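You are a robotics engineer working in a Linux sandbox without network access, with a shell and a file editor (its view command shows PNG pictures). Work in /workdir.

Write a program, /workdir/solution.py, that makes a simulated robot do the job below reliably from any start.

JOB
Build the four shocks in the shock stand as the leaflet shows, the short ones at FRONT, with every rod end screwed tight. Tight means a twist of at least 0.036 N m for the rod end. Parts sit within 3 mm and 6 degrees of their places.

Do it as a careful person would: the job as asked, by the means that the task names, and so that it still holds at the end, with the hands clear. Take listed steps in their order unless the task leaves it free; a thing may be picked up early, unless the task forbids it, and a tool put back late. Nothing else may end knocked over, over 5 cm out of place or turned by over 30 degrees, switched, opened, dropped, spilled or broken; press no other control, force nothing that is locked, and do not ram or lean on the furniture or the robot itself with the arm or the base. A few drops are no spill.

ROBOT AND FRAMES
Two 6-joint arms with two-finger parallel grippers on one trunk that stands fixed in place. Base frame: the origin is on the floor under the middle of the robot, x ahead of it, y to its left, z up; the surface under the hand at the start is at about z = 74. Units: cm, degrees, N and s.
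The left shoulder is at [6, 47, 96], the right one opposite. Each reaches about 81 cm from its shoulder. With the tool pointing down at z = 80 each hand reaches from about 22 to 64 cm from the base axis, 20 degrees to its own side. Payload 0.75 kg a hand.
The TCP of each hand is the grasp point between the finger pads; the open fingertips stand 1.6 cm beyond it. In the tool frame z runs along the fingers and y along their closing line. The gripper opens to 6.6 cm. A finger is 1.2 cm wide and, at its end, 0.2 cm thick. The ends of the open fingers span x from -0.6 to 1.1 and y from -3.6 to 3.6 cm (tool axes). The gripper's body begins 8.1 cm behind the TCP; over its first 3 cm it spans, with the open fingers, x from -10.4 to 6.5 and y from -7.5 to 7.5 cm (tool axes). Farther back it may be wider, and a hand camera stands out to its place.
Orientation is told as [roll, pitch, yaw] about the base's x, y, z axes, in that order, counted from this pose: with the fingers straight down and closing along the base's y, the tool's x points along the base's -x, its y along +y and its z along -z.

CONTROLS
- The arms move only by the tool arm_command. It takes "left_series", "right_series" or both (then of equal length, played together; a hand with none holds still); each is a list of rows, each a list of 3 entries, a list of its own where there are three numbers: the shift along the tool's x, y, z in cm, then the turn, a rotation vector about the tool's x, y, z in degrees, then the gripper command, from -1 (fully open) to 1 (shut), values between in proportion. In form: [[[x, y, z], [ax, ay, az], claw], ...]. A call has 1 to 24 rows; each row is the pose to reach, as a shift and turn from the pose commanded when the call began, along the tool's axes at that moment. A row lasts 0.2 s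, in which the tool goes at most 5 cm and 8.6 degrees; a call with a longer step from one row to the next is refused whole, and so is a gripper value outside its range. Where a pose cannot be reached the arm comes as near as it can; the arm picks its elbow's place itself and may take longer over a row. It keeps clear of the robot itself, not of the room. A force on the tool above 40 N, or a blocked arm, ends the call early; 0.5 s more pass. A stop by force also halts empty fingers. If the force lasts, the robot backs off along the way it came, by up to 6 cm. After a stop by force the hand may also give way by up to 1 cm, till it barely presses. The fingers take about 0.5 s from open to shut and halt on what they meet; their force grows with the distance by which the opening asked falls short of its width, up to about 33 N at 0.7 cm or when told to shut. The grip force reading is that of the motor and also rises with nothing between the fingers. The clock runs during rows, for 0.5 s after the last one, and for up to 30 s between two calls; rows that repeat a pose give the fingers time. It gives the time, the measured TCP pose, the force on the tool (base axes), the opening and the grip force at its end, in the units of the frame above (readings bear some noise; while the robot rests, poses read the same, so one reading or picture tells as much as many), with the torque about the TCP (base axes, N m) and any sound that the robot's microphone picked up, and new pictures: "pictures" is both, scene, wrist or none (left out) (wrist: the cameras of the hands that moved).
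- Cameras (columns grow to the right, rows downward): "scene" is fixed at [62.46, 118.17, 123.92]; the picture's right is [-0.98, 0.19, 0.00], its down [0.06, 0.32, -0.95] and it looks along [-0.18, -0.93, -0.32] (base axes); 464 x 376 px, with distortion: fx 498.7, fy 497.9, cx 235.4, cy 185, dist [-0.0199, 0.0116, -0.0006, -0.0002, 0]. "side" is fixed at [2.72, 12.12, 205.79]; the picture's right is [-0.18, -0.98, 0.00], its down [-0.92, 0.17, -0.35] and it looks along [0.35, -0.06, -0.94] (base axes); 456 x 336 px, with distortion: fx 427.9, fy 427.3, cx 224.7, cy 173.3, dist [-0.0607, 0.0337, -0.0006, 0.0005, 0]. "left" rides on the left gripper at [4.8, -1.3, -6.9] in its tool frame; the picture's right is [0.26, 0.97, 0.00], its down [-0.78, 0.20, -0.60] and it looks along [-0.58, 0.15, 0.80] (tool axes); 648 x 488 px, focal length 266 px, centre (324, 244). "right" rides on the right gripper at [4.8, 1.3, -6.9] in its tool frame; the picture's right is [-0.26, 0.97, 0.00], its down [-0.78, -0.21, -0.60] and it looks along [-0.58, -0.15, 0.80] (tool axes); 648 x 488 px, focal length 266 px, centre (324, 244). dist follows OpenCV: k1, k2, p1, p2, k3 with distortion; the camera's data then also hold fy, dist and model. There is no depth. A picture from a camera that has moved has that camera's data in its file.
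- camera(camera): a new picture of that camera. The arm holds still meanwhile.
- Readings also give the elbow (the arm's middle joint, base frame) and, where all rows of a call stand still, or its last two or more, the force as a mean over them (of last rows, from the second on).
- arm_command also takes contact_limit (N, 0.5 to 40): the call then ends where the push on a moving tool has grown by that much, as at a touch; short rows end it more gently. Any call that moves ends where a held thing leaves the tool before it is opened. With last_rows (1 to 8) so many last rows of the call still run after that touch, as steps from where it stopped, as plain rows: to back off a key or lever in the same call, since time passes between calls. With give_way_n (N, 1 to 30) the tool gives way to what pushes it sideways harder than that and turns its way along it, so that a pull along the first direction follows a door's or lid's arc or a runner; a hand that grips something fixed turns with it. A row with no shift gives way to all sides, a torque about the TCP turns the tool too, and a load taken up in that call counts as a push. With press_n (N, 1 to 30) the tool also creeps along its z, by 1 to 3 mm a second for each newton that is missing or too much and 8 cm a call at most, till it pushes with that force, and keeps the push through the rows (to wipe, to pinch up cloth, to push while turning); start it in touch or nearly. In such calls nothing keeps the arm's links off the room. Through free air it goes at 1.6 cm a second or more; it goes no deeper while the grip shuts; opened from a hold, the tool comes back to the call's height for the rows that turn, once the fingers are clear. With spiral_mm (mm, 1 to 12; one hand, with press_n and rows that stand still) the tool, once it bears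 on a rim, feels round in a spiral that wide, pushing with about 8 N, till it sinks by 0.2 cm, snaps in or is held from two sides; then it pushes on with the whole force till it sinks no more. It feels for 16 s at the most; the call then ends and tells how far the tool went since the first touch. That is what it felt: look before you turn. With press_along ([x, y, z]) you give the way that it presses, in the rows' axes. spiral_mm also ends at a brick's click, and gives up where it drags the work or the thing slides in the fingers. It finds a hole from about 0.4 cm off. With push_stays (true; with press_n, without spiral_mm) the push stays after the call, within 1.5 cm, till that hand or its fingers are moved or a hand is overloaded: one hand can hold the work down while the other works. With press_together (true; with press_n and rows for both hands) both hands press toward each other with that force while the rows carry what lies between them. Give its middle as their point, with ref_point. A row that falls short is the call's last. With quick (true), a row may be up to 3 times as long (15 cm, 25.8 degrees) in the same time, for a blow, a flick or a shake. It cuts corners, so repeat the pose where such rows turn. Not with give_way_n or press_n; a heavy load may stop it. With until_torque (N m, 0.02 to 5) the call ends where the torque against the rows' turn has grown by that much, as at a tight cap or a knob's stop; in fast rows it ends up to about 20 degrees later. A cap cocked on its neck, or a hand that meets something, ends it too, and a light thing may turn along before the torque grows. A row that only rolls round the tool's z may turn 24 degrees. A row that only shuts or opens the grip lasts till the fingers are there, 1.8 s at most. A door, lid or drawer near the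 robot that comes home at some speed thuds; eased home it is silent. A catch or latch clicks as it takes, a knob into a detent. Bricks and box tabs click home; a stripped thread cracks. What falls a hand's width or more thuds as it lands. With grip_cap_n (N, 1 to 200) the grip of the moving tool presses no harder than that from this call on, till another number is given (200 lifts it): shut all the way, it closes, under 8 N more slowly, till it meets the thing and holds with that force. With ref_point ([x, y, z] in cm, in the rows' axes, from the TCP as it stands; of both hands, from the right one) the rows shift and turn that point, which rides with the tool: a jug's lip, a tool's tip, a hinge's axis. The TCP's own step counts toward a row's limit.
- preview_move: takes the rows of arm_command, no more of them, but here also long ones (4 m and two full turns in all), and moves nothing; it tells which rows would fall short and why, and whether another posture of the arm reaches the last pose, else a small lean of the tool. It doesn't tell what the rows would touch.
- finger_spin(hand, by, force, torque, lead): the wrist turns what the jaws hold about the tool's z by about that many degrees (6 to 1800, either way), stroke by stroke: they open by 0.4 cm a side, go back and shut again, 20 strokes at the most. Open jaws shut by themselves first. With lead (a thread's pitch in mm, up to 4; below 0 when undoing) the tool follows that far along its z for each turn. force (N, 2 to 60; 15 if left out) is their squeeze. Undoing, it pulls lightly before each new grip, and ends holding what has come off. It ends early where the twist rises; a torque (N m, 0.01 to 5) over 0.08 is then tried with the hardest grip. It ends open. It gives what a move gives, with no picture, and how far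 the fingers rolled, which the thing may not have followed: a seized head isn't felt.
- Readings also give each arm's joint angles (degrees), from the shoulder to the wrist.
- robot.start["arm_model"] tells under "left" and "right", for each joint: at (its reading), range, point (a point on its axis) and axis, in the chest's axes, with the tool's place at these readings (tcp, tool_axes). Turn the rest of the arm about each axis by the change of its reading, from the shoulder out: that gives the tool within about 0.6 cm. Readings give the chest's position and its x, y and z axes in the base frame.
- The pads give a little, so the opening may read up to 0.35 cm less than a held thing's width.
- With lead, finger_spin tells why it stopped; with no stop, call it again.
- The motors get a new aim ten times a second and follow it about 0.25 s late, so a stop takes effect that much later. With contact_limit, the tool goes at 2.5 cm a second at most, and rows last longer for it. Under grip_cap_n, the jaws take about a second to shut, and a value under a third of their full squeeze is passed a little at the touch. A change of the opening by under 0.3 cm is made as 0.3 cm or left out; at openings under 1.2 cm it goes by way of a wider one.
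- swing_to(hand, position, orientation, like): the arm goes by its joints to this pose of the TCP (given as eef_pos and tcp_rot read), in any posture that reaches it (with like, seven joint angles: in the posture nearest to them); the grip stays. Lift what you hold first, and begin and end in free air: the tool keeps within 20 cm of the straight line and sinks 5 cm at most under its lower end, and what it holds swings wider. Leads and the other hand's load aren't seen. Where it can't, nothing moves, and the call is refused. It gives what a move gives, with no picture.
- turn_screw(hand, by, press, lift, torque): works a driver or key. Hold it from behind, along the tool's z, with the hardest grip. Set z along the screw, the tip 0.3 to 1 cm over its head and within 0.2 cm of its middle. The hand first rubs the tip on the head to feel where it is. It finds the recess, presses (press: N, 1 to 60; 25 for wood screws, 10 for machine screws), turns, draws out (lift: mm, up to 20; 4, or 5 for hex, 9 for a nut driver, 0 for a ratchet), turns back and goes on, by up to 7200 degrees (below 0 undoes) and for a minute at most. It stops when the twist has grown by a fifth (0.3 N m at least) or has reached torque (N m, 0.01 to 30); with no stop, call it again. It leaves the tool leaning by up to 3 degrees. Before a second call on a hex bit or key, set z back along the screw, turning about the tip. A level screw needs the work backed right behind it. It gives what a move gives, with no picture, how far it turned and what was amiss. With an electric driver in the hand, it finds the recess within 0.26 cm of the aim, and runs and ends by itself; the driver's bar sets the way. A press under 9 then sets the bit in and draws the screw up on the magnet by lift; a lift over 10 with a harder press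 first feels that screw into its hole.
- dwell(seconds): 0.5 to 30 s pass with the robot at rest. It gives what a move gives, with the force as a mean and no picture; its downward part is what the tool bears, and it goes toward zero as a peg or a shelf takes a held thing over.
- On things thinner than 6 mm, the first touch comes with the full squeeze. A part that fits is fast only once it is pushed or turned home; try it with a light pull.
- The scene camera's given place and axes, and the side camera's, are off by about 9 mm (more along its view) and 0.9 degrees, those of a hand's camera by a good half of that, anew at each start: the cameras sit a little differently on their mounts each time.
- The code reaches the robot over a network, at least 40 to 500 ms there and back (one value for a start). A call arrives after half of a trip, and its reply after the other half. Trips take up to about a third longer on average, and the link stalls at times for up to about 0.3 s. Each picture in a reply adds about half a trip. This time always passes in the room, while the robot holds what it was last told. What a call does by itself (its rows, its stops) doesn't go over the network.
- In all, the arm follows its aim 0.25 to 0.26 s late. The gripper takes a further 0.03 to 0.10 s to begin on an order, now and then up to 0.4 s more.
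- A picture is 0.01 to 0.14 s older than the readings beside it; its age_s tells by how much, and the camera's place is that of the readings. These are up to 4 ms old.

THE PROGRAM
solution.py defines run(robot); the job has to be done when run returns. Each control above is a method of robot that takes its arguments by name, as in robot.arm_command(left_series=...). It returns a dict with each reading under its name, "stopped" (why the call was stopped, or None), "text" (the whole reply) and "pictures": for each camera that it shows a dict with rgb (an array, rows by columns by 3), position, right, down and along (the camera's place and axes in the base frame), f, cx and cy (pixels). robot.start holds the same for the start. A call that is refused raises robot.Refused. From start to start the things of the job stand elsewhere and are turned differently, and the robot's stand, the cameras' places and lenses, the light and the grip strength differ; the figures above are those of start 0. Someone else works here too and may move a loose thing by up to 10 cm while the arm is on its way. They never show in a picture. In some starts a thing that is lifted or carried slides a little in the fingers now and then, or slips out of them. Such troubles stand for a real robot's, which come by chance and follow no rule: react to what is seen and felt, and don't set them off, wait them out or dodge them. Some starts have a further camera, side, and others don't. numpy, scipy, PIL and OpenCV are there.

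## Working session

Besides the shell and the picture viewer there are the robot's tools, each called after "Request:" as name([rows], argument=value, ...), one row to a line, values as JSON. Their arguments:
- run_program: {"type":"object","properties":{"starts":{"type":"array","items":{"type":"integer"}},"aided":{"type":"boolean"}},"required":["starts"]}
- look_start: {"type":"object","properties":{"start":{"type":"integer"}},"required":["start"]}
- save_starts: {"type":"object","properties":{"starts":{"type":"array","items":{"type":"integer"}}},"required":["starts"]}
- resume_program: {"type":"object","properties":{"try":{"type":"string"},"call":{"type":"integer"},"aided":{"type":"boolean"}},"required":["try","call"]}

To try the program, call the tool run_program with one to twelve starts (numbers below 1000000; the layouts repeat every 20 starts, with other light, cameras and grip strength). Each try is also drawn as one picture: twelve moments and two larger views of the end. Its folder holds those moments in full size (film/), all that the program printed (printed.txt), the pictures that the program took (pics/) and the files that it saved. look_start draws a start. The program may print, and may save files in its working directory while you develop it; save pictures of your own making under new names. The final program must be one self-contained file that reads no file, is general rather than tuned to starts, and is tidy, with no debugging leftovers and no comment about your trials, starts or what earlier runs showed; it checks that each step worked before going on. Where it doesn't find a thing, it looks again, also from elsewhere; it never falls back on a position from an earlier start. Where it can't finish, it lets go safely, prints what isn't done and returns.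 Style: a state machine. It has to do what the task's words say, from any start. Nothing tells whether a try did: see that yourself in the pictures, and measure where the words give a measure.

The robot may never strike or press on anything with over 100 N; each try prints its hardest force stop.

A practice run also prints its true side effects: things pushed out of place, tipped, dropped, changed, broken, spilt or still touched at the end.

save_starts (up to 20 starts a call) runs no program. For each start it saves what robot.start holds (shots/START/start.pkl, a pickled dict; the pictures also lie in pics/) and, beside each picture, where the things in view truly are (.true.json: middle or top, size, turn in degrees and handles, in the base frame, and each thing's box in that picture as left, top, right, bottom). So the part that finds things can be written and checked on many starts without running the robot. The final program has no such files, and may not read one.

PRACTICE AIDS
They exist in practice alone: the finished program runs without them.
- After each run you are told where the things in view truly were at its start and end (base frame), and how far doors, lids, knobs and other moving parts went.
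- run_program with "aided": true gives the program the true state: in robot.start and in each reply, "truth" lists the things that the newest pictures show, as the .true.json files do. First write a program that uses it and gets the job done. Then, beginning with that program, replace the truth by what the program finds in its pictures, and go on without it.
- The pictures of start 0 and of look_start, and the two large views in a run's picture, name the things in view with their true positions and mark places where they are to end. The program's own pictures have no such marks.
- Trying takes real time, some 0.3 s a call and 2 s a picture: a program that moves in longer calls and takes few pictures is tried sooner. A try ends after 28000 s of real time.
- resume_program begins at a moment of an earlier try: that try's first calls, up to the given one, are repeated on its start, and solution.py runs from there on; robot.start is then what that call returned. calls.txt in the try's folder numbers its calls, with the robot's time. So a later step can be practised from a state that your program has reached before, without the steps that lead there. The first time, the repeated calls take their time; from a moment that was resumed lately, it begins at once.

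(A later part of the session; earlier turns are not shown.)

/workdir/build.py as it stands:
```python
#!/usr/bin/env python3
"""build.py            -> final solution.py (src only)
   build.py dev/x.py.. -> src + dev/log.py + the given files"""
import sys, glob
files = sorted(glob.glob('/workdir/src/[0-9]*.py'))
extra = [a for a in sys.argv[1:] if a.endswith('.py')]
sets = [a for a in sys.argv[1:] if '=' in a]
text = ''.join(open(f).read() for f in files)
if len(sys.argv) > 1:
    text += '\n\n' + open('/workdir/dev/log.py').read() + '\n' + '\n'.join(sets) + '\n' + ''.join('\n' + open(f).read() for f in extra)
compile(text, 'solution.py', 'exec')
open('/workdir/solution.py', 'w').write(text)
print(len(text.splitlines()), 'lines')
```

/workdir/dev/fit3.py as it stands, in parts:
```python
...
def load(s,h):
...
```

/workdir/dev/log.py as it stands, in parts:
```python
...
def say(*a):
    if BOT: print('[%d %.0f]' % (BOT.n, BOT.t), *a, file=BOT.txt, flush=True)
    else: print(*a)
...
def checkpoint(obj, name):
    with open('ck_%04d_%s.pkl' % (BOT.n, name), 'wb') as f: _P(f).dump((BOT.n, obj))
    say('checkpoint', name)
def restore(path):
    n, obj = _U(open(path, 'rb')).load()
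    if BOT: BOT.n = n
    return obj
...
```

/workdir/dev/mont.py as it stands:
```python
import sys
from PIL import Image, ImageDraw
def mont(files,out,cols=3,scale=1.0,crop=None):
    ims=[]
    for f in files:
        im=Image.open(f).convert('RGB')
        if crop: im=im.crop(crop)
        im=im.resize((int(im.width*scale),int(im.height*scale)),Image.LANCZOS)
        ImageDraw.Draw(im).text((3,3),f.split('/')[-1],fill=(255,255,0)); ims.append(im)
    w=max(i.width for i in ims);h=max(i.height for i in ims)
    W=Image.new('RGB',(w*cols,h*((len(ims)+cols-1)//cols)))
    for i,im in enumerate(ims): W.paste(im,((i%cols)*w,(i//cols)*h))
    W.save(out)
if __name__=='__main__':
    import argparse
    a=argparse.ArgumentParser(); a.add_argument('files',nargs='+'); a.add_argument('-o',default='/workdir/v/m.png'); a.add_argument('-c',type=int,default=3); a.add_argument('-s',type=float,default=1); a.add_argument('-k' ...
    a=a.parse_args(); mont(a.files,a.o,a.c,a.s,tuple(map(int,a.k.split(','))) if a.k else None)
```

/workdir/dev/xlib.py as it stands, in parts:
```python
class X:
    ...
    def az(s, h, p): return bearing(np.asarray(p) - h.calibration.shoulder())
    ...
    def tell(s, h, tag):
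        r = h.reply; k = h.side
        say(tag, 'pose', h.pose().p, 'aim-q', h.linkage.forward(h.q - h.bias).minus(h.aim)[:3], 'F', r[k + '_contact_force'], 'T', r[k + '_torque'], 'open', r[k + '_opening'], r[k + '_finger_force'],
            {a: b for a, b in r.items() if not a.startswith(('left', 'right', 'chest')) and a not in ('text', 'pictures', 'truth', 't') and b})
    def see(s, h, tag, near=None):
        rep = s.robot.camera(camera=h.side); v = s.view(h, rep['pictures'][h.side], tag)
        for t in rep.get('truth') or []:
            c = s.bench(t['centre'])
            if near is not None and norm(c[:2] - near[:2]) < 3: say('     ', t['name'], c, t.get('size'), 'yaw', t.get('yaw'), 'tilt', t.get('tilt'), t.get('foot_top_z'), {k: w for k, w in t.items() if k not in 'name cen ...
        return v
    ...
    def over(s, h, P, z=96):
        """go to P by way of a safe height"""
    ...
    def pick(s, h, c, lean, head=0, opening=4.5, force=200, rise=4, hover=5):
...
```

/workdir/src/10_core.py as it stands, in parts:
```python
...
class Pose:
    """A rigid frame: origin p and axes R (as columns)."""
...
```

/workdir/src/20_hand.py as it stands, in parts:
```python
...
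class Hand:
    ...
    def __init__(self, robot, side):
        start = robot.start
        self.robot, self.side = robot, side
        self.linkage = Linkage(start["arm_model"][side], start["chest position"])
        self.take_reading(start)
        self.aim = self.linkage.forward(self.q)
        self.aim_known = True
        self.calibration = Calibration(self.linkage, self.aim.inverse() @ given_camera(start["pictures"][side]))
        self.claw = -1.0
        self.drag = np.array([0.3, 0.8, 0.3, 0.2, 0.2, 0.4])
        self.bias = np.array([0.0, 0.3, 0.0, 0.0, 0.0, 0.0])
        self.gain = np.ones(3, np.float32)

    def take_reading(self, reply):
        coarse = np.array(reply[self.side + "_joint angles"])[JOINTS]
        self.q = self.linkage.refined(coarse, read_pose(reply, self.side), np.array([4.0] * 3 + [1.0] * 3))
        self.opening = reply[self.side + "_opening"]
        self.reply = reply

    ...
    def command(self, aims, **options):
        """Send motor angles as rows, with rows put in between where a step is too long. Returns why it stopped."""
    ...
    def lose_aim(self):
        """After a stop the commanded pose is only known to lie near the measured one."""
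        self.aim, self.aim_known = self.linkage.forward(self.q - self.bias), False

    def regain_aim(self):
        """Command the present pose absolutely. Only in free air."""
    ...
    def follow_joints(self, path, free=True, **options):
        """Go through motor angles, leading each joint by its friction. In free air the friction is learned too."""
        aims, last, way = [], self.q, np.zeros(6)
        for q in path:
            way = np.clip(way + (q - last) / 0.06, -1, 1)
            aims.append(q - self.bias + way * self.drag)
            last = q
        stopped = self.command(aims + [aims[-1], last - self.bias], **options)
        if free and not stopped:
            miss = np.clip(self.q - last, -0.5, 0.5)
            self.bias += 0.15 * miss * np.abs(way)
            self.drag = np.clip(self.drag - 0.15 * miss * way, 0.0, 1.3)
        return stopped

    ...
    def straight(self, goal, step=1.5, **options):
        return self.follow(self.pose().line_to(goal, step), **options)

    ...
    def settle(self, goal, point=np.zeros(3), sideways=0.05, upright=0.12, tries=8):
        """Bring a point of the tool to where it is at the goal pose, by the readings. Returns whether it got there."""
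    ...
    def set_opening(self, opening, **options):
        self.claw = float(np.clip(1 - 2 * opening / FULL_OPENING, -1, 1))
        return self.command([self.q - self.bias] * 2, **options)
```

```bash
cd /workdir; grep -v 'view watch' runs/007_start3/log.txt | grep -v 'damper \[' | cut -c1-170; ls runs/007_start3/p | tr '\n' ' '
```

```text
[73 131] go left miss [-0.06 -0.14  0.18 -0.19 -0.14 -0.01] [ 0.16 -0.1  -0.08  0.18 -0.11 -0.07]
[75 133] slack 14.124197885560307 13.549452896423055
[77 139] view hover right True (43, 0.671875) [ 0.05  0.03  0.04 -0.02 -0.01  0.01]
[81 142] at part pose [-11.55  18.45  81.79] aim-q [0.   1.97 5.08] F [-1.5, 3.7, 24.2] T [-0.51, -1.25, 0.15] open 4.54 1.0 {}
[82 144] shut pose [-11.67  18.02  82.34] aim-q [-0.13 -0.43  0.53] F [-0.9, -2.4, 2.4] T [0.02, -0.32, 0.01] open 2.99 1.8 {}
[83 144] view gripped right True (35, 0.625) [ 0.01 -0.01 -0.01 -0.02  0.01 -0.  ]
[84 146] lifted pose [-11.7   17.96  86.17] aim-q [-0.03 -0.07  0.77] F [3.2, 6.3, 0.9] T [-0.09, 0.09, 0.1] open 0.0 2.7 {}
[85 146] view lifted right True (64, 0.64) [-0.   -0.   -0.   -0.    0.01 -0.  ]
[91 154] view collar over right True (250, 0.8503401360544217) [-0.    0.   -0.01 -0.    0.01 -0.01]
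[93 158] collar down 84 pose [-0.71  3.72 90.79] aim-q [-0.54 -0.31 -0.26] F [-0.7, -1.0, -3.8] T [0.1, -0.02, 0.05] open 0.0 2.1 {}
[95 160] collar down 82.5 pose [-0.75  3.64 89.52] aim-q [-0.58 -0.39 -0.03] F [-2.6, -2.1, -3.7] T [0.06, -0.07, 0.06] open 0.0 2.6 {}
[97 162] collar down 81.5 pose [-0.62  3.52 88.74] aim-q [-0.45 -0.51  0.18] F [-3.3, -4.2, -2.7] T [-0.01, -0.11, 0.11] open 0.0 2.9 {}
[99 162] view collar down right True (176, 0.7857142857142857) [ 0.02  0.02 -0.01  0.02 -0.02 -0.01]
[101 163] view released left True (210, 0.7526881720430108) [ 0.    0.01  0.   -0.    0.   -0.01]
[103 165] view up right True (245, 0.9040590405904059) [ 0.01 -0.01  0.    0.01  0.02 -0.  ]
[103 165] checkpoint collar
[103 165] slack 29.811499839992088 34.91277320103903
[105 169] view hover right True (34, 0.8095238095238095) [-0.01 -0.   -0.    0.    0.   -0.  ]
[105 169]       short spring [ -1.5 -16.5  77.9] [2.6, 2.6, 6.0] yaw -90.0 tilt 0 [74.9, 80.9] {}
[109 175] at part pose [ -1.93 -16.65  79.78] aim-q [-0.38 -0.12  0.5 ] F [7.4, 2.2, -4.0] T [-0.01, -0.11, 0.1] open 4.5 0.1 {}
[110 176] shut pose [ -2.4  -16.78  80.37] aim-q [-0.47 -0.12  0.59] F [8.4, 2.3, -3.9] T [-0.04, 0.05, 0.0] open 2.92 0.1 {}
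[111 176] view gripped right False (12, 0.8) [0. 0. 0. 0. 0. 0.]
[111 176]       short spring [ -1.5 -16.5  77.9] [2.6, 2.6, 6.0] yaw -90.0 tilt 0 [74.9, 80.9] {}
[112 178] lifted pose [ -2.56 -16.76  84.7 ] aim-q [-0.11  0.03  1.3 ] F [2.0, 1.6, 2.9] T [-0.03, 0.06, -0.08] open 1.98 16.3 {}
[113 178] view lifted right True (30, 0.75) [-0.   -0.    0.   -0.01 -0.01 -0.01]
[113 178]       short spring [ -1.5 -16.2  82.3] [2.6, 2.6, 6.0] yaw -103.0 tilt 1 [79.2, 85.3] {}
[119 187] view spring over right True (289, 0.8425655976676385) [-0.   -0.   -0.   -0.01 -0.01 -0.02]
[119 187]       short spring [ 0.2  2.7 90. ] [2.6, 2.6, 6.0] yaw -103.0 tilt 3 [86.9, 93.1] {}
[120 187]       short spring [ 0.2  2.7 90. ] [2.6, 2.6, 6.0] yaw -103.0 tilt 3 [86.9, 93.1] {}
[121 190] spring down 87 pose [-1.16  1.82 89.22] aim-q [-0.26 -0.31 -0.27] F [-3.1, -2.6, -4.2] T [0.01, -0.11, -0.05] open 1.94 15.8 {}
[122 190]       short spring [-0.1  2.3 86.9] [2.6, 2.6, 6.0] yaw -103.0 tilt 3 [83.8, 89.9] {}
[123 192] spring down 85 pose [-1.27  1.85 87.44] aim-q [-0.37 -0.28 -0.04] F [-4.3, -3.8, -3.0] T [0.11, -0.07, 0.0] open 1.91 13.8 {}
[124 192]       short spring [-0.1  2.4 85.1] [2.6, 2.6, 6.0] yaw -104.0 tilt 1 [82.0, 88.1] {}
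[125 194] spring down 83 pose [-1.25  1.71 85.31] aim-q [-0.35 -0.43 -0.17] F [-3.6, -2.1, -3.8] T [0.04, -0.11, -0.08] open 1.91 13.4 {}
[126 194]       short spring [-0.1  2.3 82.9] [2.6, 2.6, 6.0] yaw -105.0 tilt 1 [79.9, 86.0] {}
[127 194] view spring down right True (164, 0.7354260089686099) [-0.    0.02 -0.01  0.01  0.01 -0.01]
[127 194]       short spring [-0.1  2.3 82.9] [2.6, 2.6, 6.0] yaw -105.0 tilt 1 [79.9, 86.0] {}
[129 196] view released left True (207, 0.7472924187725631) [-0.    0.    0.01 -0.    0.   -0.01]
[129 196]       short spring [ 0.   2.3 81.3] [2.6, 2.6, 6.0] yaw -105.0 tilt 0 [78.3, 84.3] {}
[131 198] view up right True (254, 0.8273615635179153) [-0.01 -0.01 -0.01 -0.01  0.01 -0.03]
[131 198]       short spring [ 0.   2.3 81.3] [2.6, 2.6, 6.0] yaw -105.0 tilt 0 [78.3, 84.3] {}
[131 198] checkpoint spring
[131 198] slack 28.163093930966063 27.671942478123363
[133 203] view hover right True (53, 0.803030303030303) [-0.   -0.01 -0.   -0.01  0.   -0.  ]
[133 203]       spring cup [-12.2   7.   75.3] [2.7, 2.7, 0.9] yaw -76.0 tilt 0 [74.9, 75.8] {}
[137 209] at part pose [-12.18   6.88  76.99] aim-q [ 0.02 -0.1   0.25] F [3.7, 3.7, -2.2] T [0.3, -0.18, -0.1] open 4.5 0.0 {}
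[138 210] shut pose [-12.34   6.61  77.01] aim-q [-0.16 -0.26  0.02] F [3.8, 6.5, -3.7] T [0.12, -0.15, 0.06] open 2.92 0.0 {}
[139 210] view gripped right False None [0. 0. 0. 0. 0. 0.]
[139 210]       spring cup [-12.2   7.   75.4] [2.7, 2.7, 0.9] yaw -76.0 tilt 0 [74.9, 75.8] {}
[140 212] lifted pose [-12.28   6.69  80.74] aim-q [0.07 0.08 0.67] F [2.0, 4.2, -0.1] T [-0.1, 0.02, -0.04] open 2.56 12.8 {}
[141 212] view lifted right True (31, 0.775) [-0.01 -0.01 -0.02 -0.    0.01 -0.01]
[141 212]       spring cup [-12.1   7.1  79.1] [2.7, 2.7, 0.9] yaw -76.0 tilt 0 [78.6, 79.5] {}
[147 221] view cup over right True (199, 0.7803921568627451) [-0.    0.01  0.    0.02  0.01 -0.  ]
[147 221]       spring cup [-0.2  2.3 87.4] [2.7, 2.7, 0.9] yaw -77.0 tilt 0 [87.0, 87.9] {}
[147 221]       short spring [ 0.   2.3 81.3] [2.6, 2.6, 6.0] yaw -105.0 tilt 0 [78.3, 84.3] {}
[148 221]       spring cup [-0.2  2.3 87.4] [2.7, 2.7, 0.9] yaw -77.0 tilt 0 [87.0, 87.9] {}
[148 221]       short spring [ 0.   2.3 81.3] [2.6, 2.6, 6.0] yaw -105.0 tilt 0 [78.3, 84.3] {}
[149 223] cup down 86.6 pose [-0.35  1.87 87.87] aim-q [-0.22 -0.16 -0.41] F [-3.1, -2.7, -3.0] T [0.04, -0.14, 0.06] open 2.56 12.8 {}
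[150 223]       spring cup [-0.2  2.3 86.3] [2.7, 2.7, 0.9] yaw -76.0 tilt 0 [85.8, 86.7] {}
[150 223]       short spring [ 0.   2.3 81.3] [2.6, 2.6, 6.0] yaw -105.0 tilt 1 [78.3, 84.4] {}
[151 224] cup down 86 pose [-0.24  1.9  87.6 ] aim-q [-0.11 -0.13 -0.07] F [-5.4, -4.4, -0.5] T [0.01, -0.07, 0.03] open 2.56 13.1 {}
[152 224]       spring cup [-0.1  2.3 86. ] [2.7, 2.7, 0.9] yaw -76.0 tilt 0 [85.5, 86.4] {}
[152 224]       short spring [ 0.   2.3 81.3] [2.6, 2.6, 6.0] yaw -105.0 tilt 0 [78.3, 84.3] {}
[153 226] cup down 85.3 pose [-0.28  1.88 86.72] aim-q [-0.15 -0.16 -0.25] F [-4.1, -3.7, -2.1] T [0.09, -0.04, -0.01] open 2.56 12.7 {}
[154 226]       spring cup [-0.2  2.2 85.1] [2.7, 2.7, 0.9] yaw -76.0 tilt 0 [84.6, 85.5] {}
[154 226]       short spring [ 0.   2.3 81.3] [2.6, 2.6, 6.0] yaw -105.0 tilt 1 [78.3, 84.4] {}
[155 226] view cup down right True (161, 0.7252252252252253) [-0.    0.01 -0.01  0.02  0.01 -0.01]
[155 226]       spring cup [-0.2  2.3 85.1] [2.7, 2.7, 0.9] yaw -76.0 tilt 0 [84.6, 85.5] {}
[155 226]       short spring [ 0.   2.3 81.3] [2.6, 2.6, 6.0] yaw -105.0 tilt 1 [78.3, 84.4] {}
[157 228] view released left True (214, 0.781021897810219) [ 0.    0.01  0.    0.01 -0.   -0.01]
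[157 228]       spring cup [ 0.   2.3 84.3] [2.7, 2.7, 0.9] yaw -75.0 tilt 0 [83.9, 84.8] {}
[157 228]       short spring [ 0.   2.3 81.3] [2.6, 2.6, 6.0] yaw -105.0 tilt 0 [78.3, 84.3] {}
[159 229] view up right True (236, 0.8222996515679443) [-0.01  0.    0.    0.    0.   -0.  ]
[159 229]       spring cup [ 0.   2.3 84.3] [2.7, 2.7, 0.9] yaw -75.0 tilt 0 [83.9, 84.8] {}
[159 229]       short spring [ 0.   2.3 81.3] [2.6, 2.6, 6.0] yaw -105.0 tilt 0 [78.3, 84.3] {}
[159 229] checkpoint cup
[159 229] [-11.54 -15.92  83.36]
[161 234] view rod end right True (70, 0.5691056910569106) [ 0.   -0.01  0.    0.   -0.02 -0.01]
[161 234] [-16.13 -14.37  83.44]
[164 242] view rod end right True (93, 0.6595744680851063) [-0.05  0.02 -0.01  0.05  0.01 -0.02]
[164 242] [-12.56 -19.33  83.43]
[167 253] view rod end right True (96, 0.5485714285714286) [ 0.01  0.   -0.01  0.    0.01  0.02]
[169 259] checkpoint looked
[169 259] end; real 235 s, cpu 3 s
0000_right.png 0075_left.png 0077_right.png 0083_right.png 0085_right.png 0091_right.png 0092_left.png 0094_left.png 0096_left.png 0098_left.png 0099_right.png 0101_left.png 0103_right.png 0105_right.png 0111_right.png 0113_right.png 0119_right.png 0120_left.png 0122_left.png 0124_left.png 0126_left.png 0127_right.png 0129_left.png 0131_right.png 0133_right.png 0139_right.png 0141_right.png 0147_right.png 0148_left.png 0150_left.png 0152_left.png 0154_left.png 0155_right.png 0157_left.png 0159_right.png 0161_right.png 0164_right.png 0167_right.png 
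```

```bash
cd /workdir/runs/007_start3/p; python3 /workdir/dev/mont.py 0077* 0083* 0113* 0119* 0147* 0155* 0161* 0164* 0167* -s 0.8 -c 3
```

```text
(no output)
```

View /workdir/v/m.png

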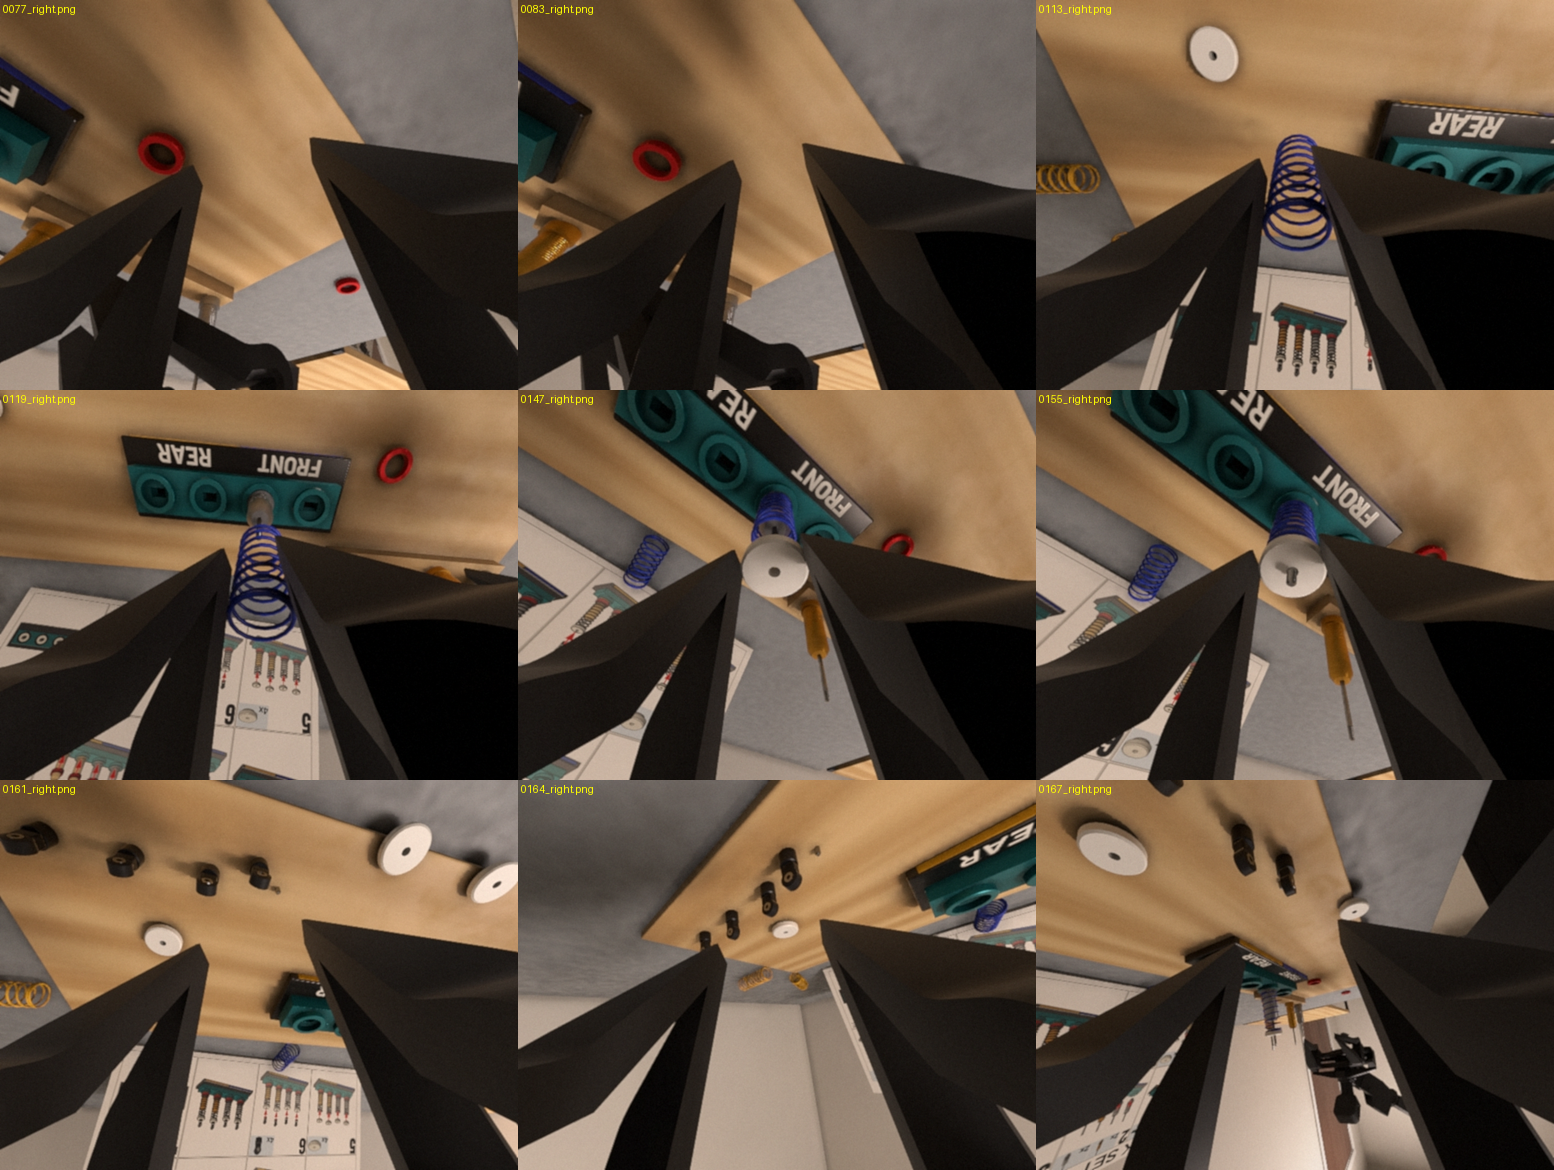

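```bash
cd /workdir; python3 - <<'EOF'
import cv2,numpy as np
def z(f,b,k): 
    im=cv2.imread('/workdir/runs/007_start3/p/'+f)[b[1]:b[3],b[0]:b[2]]; im=cv2.resize(im,None,fx=k,fy=k,interpolation=cv2.INTER_CUBIC); return (255*(im/255.)**.55).astype(np.uint8)
a=z('0161_right.png',(0,40,380,160),4);b=z('0164_right.png',(210,60,400,220),4);c=z('0167_right.png',(170,0,360,160),4)
cv2.imwrite('/workdir/v/n.png',np.vstack([a,np.hstack([b,c])]))
EOF
cd runs/007_start3/p; python3 /workdir/dev/mont.py 0120* 0126* 0129* 0148* 0154* 0157* -k 160,20,480,400 -s 1.5 -c 3
```

```text
(no output)
```

View /workdir/v/n.png

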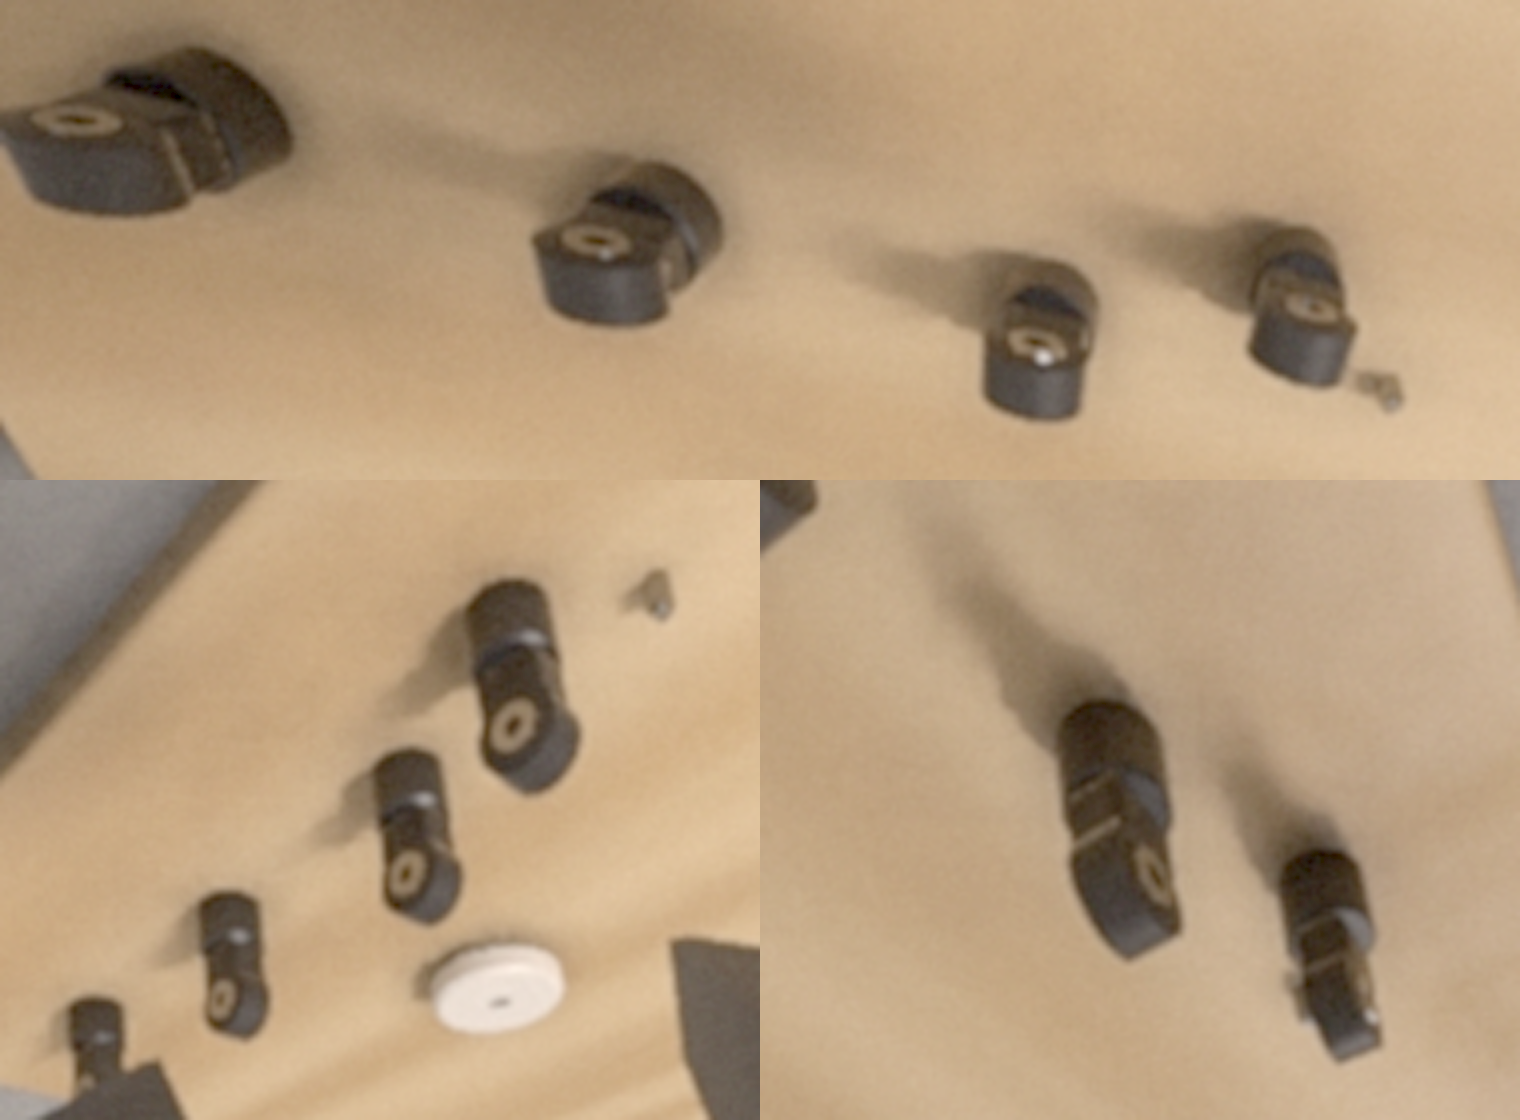

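View /workdir/v/m.png

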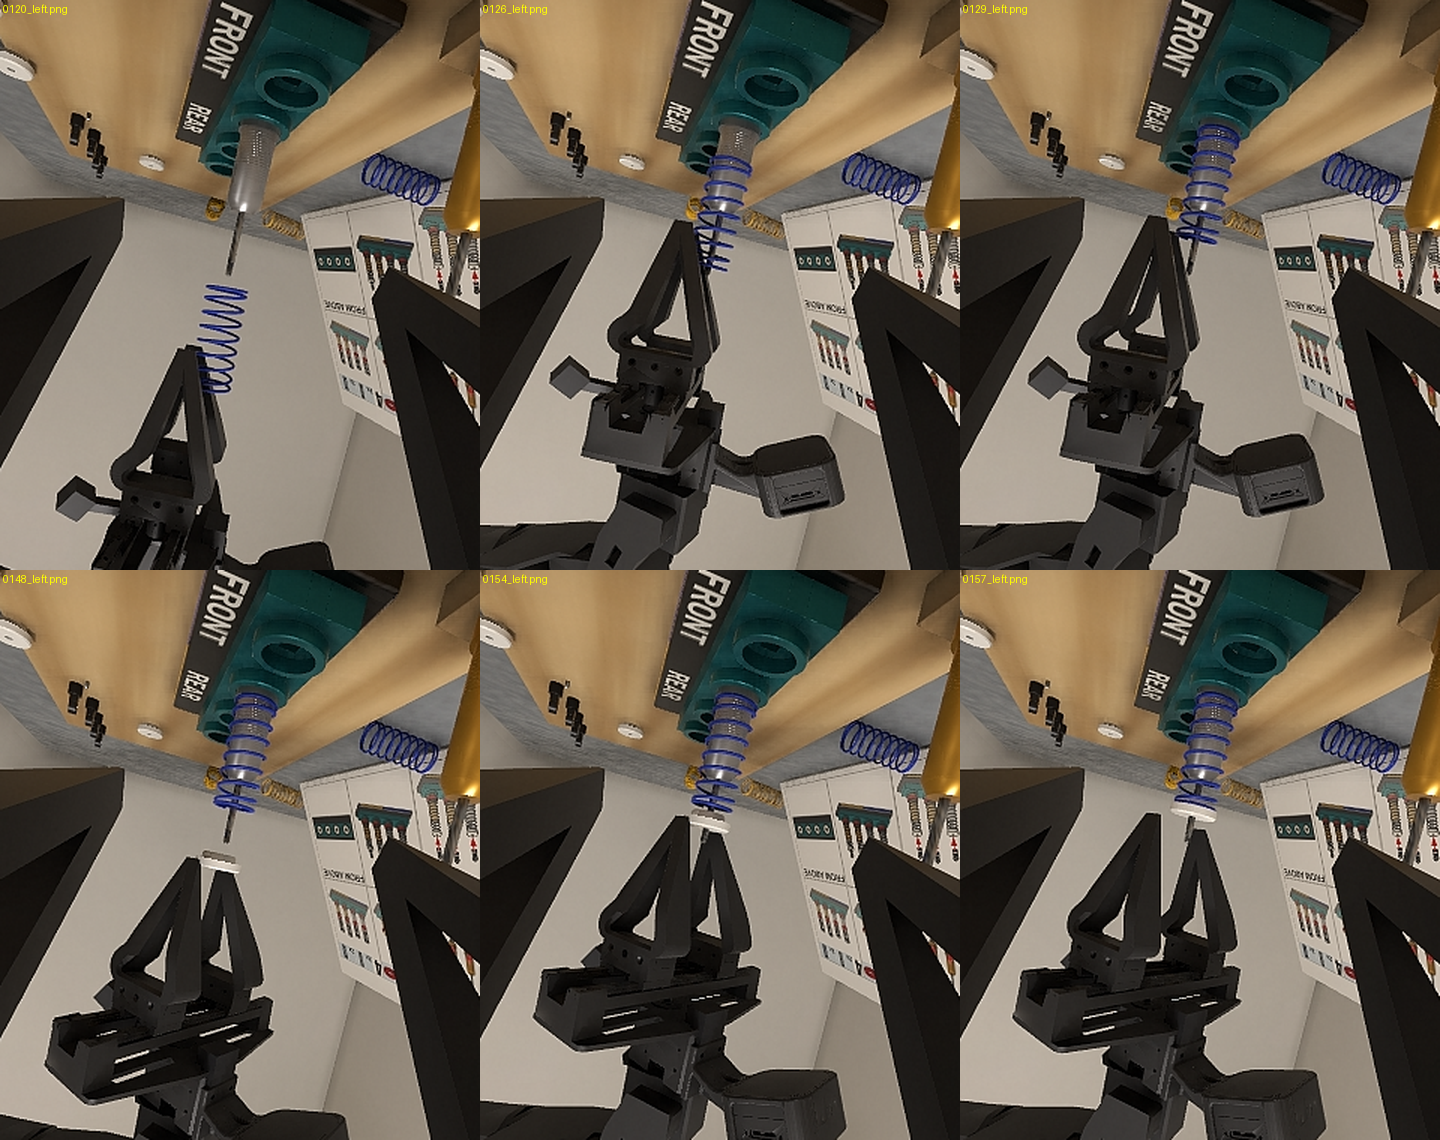

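```bash
cd /workdir; python3 - <<'EOF'
s=open('/workdir/src/20_hand.py').read()
s=s.replace("        self.aim_known = True\n        self.calibration","        self.aim_known = False\n        self.calibration")
s=s.replace("""        if free and not stopped:
            miss = np.clip(self.q - last, -0.5, 0.5)""","""        if free and not stopped and np.abs(self.q - last).max() < 1.3:
            miss = np.clip(self.q - last, -0.5, 0.5)""")
s=s.replace("""        return self.command([self.q - self.bias] * 2, **options)""","""        rows = [[[0.0] * 3, [0.0] * 3, self.claw]]
        self.take_reading(self.robot.arm_command(**{self.side + "_series": rows}, **options))
        if self.reply["stopped"]:
            self.lose_aim()""")
open('/workdir/src/20_hand.py','w').write(s)
EOF
cat > dev/x4.py <<'EOF'
def experiment(robot):
    x = restore('/workdir/runs/007_start3/ck_0169_looked.pkl'); R, L = x.h['right'], x.h['left']
    S = np.array([0, 2.38, 0])
    R.bias[:] = [0, .3, 0, 0, 0, 0]; R.drag[:] = [.3, .8, .3, .2, .2, .3]; R.lose_aim(); R.regain_aim()
    c = np.array([-12.6, -15.6, 76.2]); G = x.pick(R, c + [0, 0, 1.7], 0, head=87 - x.az(R, c), opening=2.5, force=200, rise=3)
    off = np.r_[0, 0, G.p[2] - 74.9]; say('off', G.p - c)
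    P = lambda z: Pose(np.r_[S[:2], z] + off + np.r_[(G.p - c)[0] * 0, (G.p - c)[1], 0], G.R)
    x.over(R, P(86.9), z=92); R.settle(P(86.7), tries=6); x.tell(R, 'over'); x.see(R, 'over', S); x.see(L, 'watch', S)
    checkpoint(x, 'over')
    for z in (86.2, 85.6):
        R.straight(P(z), step=0.3, free=False); x.tell(R, 'down %s' % z); x.see(L, 'watch', S)
    checkpoint(x, 'down')
    for k in range(5):
        rep = robot.finger_spin(hand='right', by=900, force=15, torque=0.05, lead=0.7); R.take_reading(rep); x.tell(R, 'spin')
        say([l for l in rep['text'].split('\n') if not l.startswith(('left', 'chest'))]); x.see(L, 'watch', S)
        if k == 0: x.see(R, 'spun', S)
    checkpoint(x, 'spun')
EOF
python3 build.py dev/xlib.py dev/x4.py
```

```text
774 lines
```

Request:
resume_program(try="runs/007_start3", call=169, aided=true)

```text
start 3: the program ran to its end; ended at 388 s after 36 calls; force stops 0; side effects: none; picture: runs/008_start3/film.png
truly, at the start (base frame, cm): short damper middle [51.5, 1.2, 80.4], turned -90.0 degrees; spring collar middle [29.6, 12.1, 75.3], turned 47.0 degrees; short spring middle [58.9, -21.3, 75.2], turned -93.0 degrees; spring cup middle [32.8, -9.8, 75.3], turned -76.0 degrees; short damper middle [51.5, 12.2, 80.4], turned -65.0 degrees; spring collar middle [26.1, 21.2, 74.4], turned 105.0 degrees; short spring middle [43.5, -33.3, 77.9], turned -90.0 degrees; spring cup middle [39.2, -38.3, 75.3], turned -21.0 degrees; long damper middle [51.5, -4.3, 81.2], turned -110.0 degrees; spring collar middle [33.5, -0.4, 75.3], turned -90.0 degrees; long spring middle [60.1, -51.5, 75.2], turned 67.0 degrees; spring cup middle [29.3, -24.4, 75.3], turned 8.0 degrees; long damper middle [51.5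, 6.7, 81.2], turned -80.0 degrees; spring collar middle [39.6, 24.3, 74.4], turned 128.0 degrees; long spring middle [49.2, -54.0, 75.3], turned 6.0 degrees; spring cup middle [29.5, -17.0, 75.3], turned -177.0 degrees
truly, at the end (base frame, cm): short damper middle [45.0, -14.4, 81.2], turned -94.0 degrees; spring collar middle [29.6, 12.1, 75.3], turned 47.0 degrees; short spring middle [58.9, -21.3, 75.2], turned -93.0 degrees; spring cup middle [45.0, -14.4, 84.3], turned -84.0 degrees; short damper middle [51.5, 12.2, 80.4], turned -65.0 degrees; spring collar middle [26.1, 21.2, 74.4], turned 105.0 degrees; short spring middle [45.0, -14.4, 81.3], turned -114.0 degrees; spring cup middle [39.2, -38.3, 75.3], turned -21.0 degrees; long damper middle [51.5, -4.3, 81.2], turned -110.0 degrees; spring collar middle [41.1, -2.1, 75.3], turned -89.0 degrees; long spring middle [60.1, -51.5, 75.2], turned 67.0 degrees; spring cup middle [29.3, -24.4, 75.3], turned 8.0 degrees; long damper middle [51.5, 6.7, 81.2], turned -80.0 degrees; spring collar middle [39.6, 24.3, 74.4], turned 128.0 degrees; long spring middle [49.2, -54.0, 75.3], turned 6.0 degrees; spring cup middle [29.5, -17.0, 75.3], turned -177.0 degrees
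```

```bash
cd /workdir; grep -v 'view watch' runs/008_start3/log.txt | grep -v 'spring' | sed "s/'right_joint.*degrees'//" | cut -c1-420; cd runs/008_start3/p; ls | tr '\n' ' '
```

```text
[170 260] slack 17.089039450963554 27.32210510931887
[173 266] view hover right True (41, 0.8723404255319149) [ 0.    0.   -0.   -0.01  0.01  0.01]
[177 272] at part pose [-12.72 -15.69  77.83] aim-q [-0.1  -0.08 -0.06] F [-1.1, -1.1, -0.2] T [0.06, -0.1, -0.02] open 2.45 0.1 {}
[178 273] shut pose [-12.81 -15.66  77.84] aim-q [-0.19 -0.04 -0.05] F [-2.2, 0.0, 0.7] T [0.05, -0.09, -0.06] open 0.58 33.4 {}
[179 273] view gripped right False None [0. 0. 0. 0. 0. 0.]
[180 275] lifted pose [-12.91 -15.75  80.71] aim-q [-0.09 -0.08 -0.11] F [0.8, 0.9, -0.9] T [0.03, 0.0, 0.0] open 0.58 33.1 {}
[181 275] view lifted right False None [0. 0. 0. 0. 0. 0.]
[181 275] off [-0.21 -0.06  1.64]
[188 288] over pose [-0.02  2.26 89.23] aim-q [-0.01 -0.05 -0.35] F [1.5, 0.6, -1.5] T [0.13, -0.06, -0.01] open 0.58 33.1 {}
[189 288] view over right True (155, 0.8659217877094972) [ 0.01  0.01 -0.    0.01  0.02 -0.  ]
[189 288]       short damper [ 0.   2.4 81.2] [2.4, 2.4, 10.3] yaw -90.0 tilt 0 [76.0, 86.4] {}
[190 288]       short damper [ 0.   2.4 81.2] [2.4, 2.4, 10.3] yaw -90.0 tilt 0 [76.0, 86.4] {}
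[190 288] checkpoint over
[191 289] down 86.2 pose [ 0.04  2.35 88.96] aim-q [ 0.04  0.03 -0.18] F [7.3, 6.5, 3.4] T [-0.18, 0.13, -0.01] open 0.58 33.0 {}
[192 289]       short damper [ 0.   2.4 81.2] [2.4, 2.4, 10.3] yaw -90.0 tilt 0 [76.0, 86.4] {}
[193 291] down 85.6 pose [ 0.03  2.31 88.94] aim-q [ 0.02 -0.02  0.41] F [1.9, 1.9, 6.4] T [-0.23, 0.15, -0.08] open 0.58 32.6 {}
[194 291]       short damper [ 0.   2.4 81.2] [2.4, 2.4, 10.3] yaw -90.0 tilt 0 [76.0, 86.4] {}
[194 291] checkpoint down
[195 314] stopped: the twist at the wrist rose to the torque asked for
[195 314] spin pose [ 0.02  2.4  88.91] aim-q [0.01 0.07 0.38] F [-0.9, 0.0, -0.3] T [-0.01, -0.1, -0.04] open 5.33 0.1 {'stopped': 'the twist at the wrist rose to the torque asked for', 'fingers rolled': 22.0, 'strokes': 2}
[195 314] ['t: 314.2', 'right_eef_pos: [44.76, -13.98, 89.12]', 'right_tcp_rot: [1.0, -2.2, 71.3]', 'right_contact_force: [-0.9, 0.0, -0.3]', 'right_mean force: [0.58, 0.63, -0.09]', 'right_torque: [-0.01, -0.1, -0.04]', 'right_opening: 5.33', 'right_finger_force: 0.1', 'right_joint angles: [39.7, 33.9, 0.0, 72.5, 2.0, 72.3, -32.3]', 'right_elbow: [22.7, -33.19, 117.59]', 'fingers rolled: 22.0', 'strokes: 2', 'stoppe
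[196 314]       short damper [ 0.   2.4 81.2] [2.4, 2.4, 10.3] yaw -87.0 tilt 0 [76.0, 86.4] {}
[197 314] view spun right True (176, 0.8) [ 0.   -0.    0.   -0.   -0.01 -0.01]
[197 314]       short damper [ 0.   2.4 81.2] [2.4, 2.4, 10.3] yaw -87.0 tilt 0 [76.0, 86.4] {}
[198 334] stopped: the twist at the wrist rose to the torque asked for
[198 334] spin pose [-0.01  2.34 88.87] aim-q [-0.01  0.01  0.33] F [4.3, 3.0, 0.3] T [-0.03, 0.07, 0.0] open 3.31 0.1 {'stopped': 'the twist at the wrist rose to the torque asked for', 'fingers rolled': 22.0, 'strokes': 2}
[198 334] ['t: 334.4', 'right_eef_pos: [44.73, -14.04, 89.08]', 'right_tcp_rot: [1.8, -1.6, 50.9]', 'right_contact_force: [4.3, 3.0, 0.3]', 'right_mean force: [3.19, 2.6, 0.42]', 'right_torque: [-0.03, 0.07, 0.0]', 'right_opening: 3.31', 'right_finger_force: 0.1', 'right_joint angles: [39.6, 33.9, 0.0, 72.6, 2.1, 72.3, -12.0]', 'right_elbow: [22.7, -33.19, 117.59]', 'fingers rolled: 22.0', 'strokes: 2', 'stopped: the
[199 334]       short damper [ 0.   2.5 81.2] [2.4, 2.4, 10.3] yaw -93.0 tilt 0 [76.0, 86.4] {}
[200 350] stopped: the twist at the wrist rose to the torque asked for
[200 350] spin pose [-0.12  2.41 88.8 ] aim-q [-0.11  0.09  0.27] F [2.9, 2.5, 0.5] T [-0.04, 0.08, -0.02] open 1.33 0.1 {'stopped': 'the twist at the wrist rose to the torque asked for', 'fingers rolled': 43.0, 'strokes': 2}
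[200 350] ['t: 350.5', 'right_eef_pos: [44.63, -13.97, 89.02]', 'right_tcp_rot: [2.3, 1.4, -16.9]', 'right_contact_force: [2.9, 2.5, 0.5]', 'right_mean force: [3.22, 2.87, 0.37]', 'right_torque: [-0.04, 0.08, -0.02]', 'right_opening: 1.33', 'right_finger_force: 0.1', 'right_joint angles: [39.6, 33.9, 0.0, 72.7, 2.6, 72.2, 55.7]', 'right_elbow: [22.7, -33.19, 117.59]', 'fingers rolled: 43.0', 'strokes: 2', 'stopped: t
[201 350]       short damper [ 0.   2.5 81.2] [2.4, 2.4, 10.3] yaw -94.0 tilt 0 [76.0, 86.4] {}
[202 368] stopped: the twist at the wrist rose to the torque asked for
[202 368] spin pose [-0.18  2.49 88.77] aim-q [-0.17  0.16  0.25] F [-3.0, -2.3, -1.1] T [0.04, -0.12, -0.11] open 3.31 0.0 {'stopped': 'the twist at the wrist rose to the torque asked for', 'fingers rolled': 21.0, 'strokes': 2}
[202 368] ['t: 368.5', 'right_eef_pos: [44.57, -13.89, 88.99]', 'right_tcp_rot: [1.9, 2.5, -37.4]', 'right_contact_force: [-3.0, -2.3, -1.1]', 'right_mean force: [-2.56, -2.01, -0.65]', 'right_torque: [0.04, -0.12, -0.11]', 'right_opening: 3.31', 'right_finger_force: 0.0', 'right_joint angles: [39.5, 33.9, 0.0, 72.9, 3.1, 72.1, 76.0]', 'right_elbow: [22.7, -33.19, 117.59]', 'fingers rolled: 21.0', 'strokes: 2', 'stop
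[203 368]       short damper [ 0.1  2.4 81.2] [2.4, 2.4, 10.3] yaw -91.0 tilt 0 [76.0, 86.4] {}
[204 387] stopped: the twist at the wrist rose to the torque asked for
[204 387] spin pose [-0.2   2.62 88.44] aim-q [-0.18  0.29 -0.08] F [0.1, 0.1, 0.2] T [0.04, -0.08, -0.06] open 3.31 0.1 {'stopped': 'the twist at the wrist rose to the torque asked for', 'fingers rolled': 21.0, 'strokes': 2}
[204 387] ['t: 387.4', 'right_eef_pos: [44.56, -13.76, 88.67]', 'right_tcp_rot: [1.4, 3.6, -58.0]', 'right_contact_force: [0.1, 0.1, 0.2]', 'right_mean force: [0.67, 0.82, -0.09]', 'right_torque: [0.04, -0.08, -0.06]', 'right_opening: 3.31', 'right_finger_force: 0.1', 'right_joint angles: [39.4, 33.8, 0.0, 73.7, 3.6, 70.7, 96.3]', 'right_elbow: [22.72, -33.29, 117.59]', 'fingers rolled: 21.0', 'strokes: 2', 'stopped:
[205 387]       short damper [ 0.   2.4 81.2] [2.4, 2.4, 10.3] yaw -94.0 tilt 0 [76.0, 86.4] {}
[205 387] checkpoint spun
[205 387] end; real 210 s, cpu 1 s
0173_right.png 0179_right.png 0181_right.png 0189_right.png 0190_left.png 0192_left.png 0194_left.png 0196_left.png 0197_right.png 0199_left.png 0201_left.png 0203_left.png 0205_left.png 
```

```bash
cd /workdir; python3 - <<'EOF'
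import pickle,cv2,numpy as np
f=open('/workdir/runs/008_start3/log.pkl','rb')
while True:
    try: n,name,kw,rep=pickle.load(f)
    except EOFError: break
    if n==195: print(rep['text'][-400:])
def z(f,b,k): 
    im=cv2.imread('/workdir/runs/008_start3/p/'+f)[b[1]:b[3],b[0]:b[2]]; im=cv2.resize(im,None,fx=k,fy=k,interpolation=cv2.INTER_CUBIC); return (255*(im/255.)**.6).astype(np.uint8)
a=np.hstack([z('%04d_left.png'%k,(275,150,350,250),3) for k in (190,194,196,199,201,203,205)])
b=np.hstack([z('%04d_right.png'%k,(245,90,376,250),3) for k in (173,181,189,197)])
w=min(a.shape[1],b.shape[1]);cv2.imwrite('/workdir/v/n.png',np.vstack([a[:,:w],b[:,:w]]))
EOF
```

```text
_mean force: [0.58, 0.63, -0.09]
right_torque: [-0.01, -0.1, -0.04]
right_opening: 5.33
right_finger_force: 0.1
right_joint angles: [39.7, 33.9, 0.0, 72.5, 2.0, 72.3, -32.3]
right_elbow: [22.7, -33.19, 117.59]
chest position: [0.0, 0.01, 96.0]
chest axes: [[1.0, 0.0, 0.0], [0.0, 1.0, 0.0], [0.0, 0.0, 1.0]]
fingers rolled: 22.0
strokes: 2
stopped: the twist at the wrist rose to the torque asked for
```

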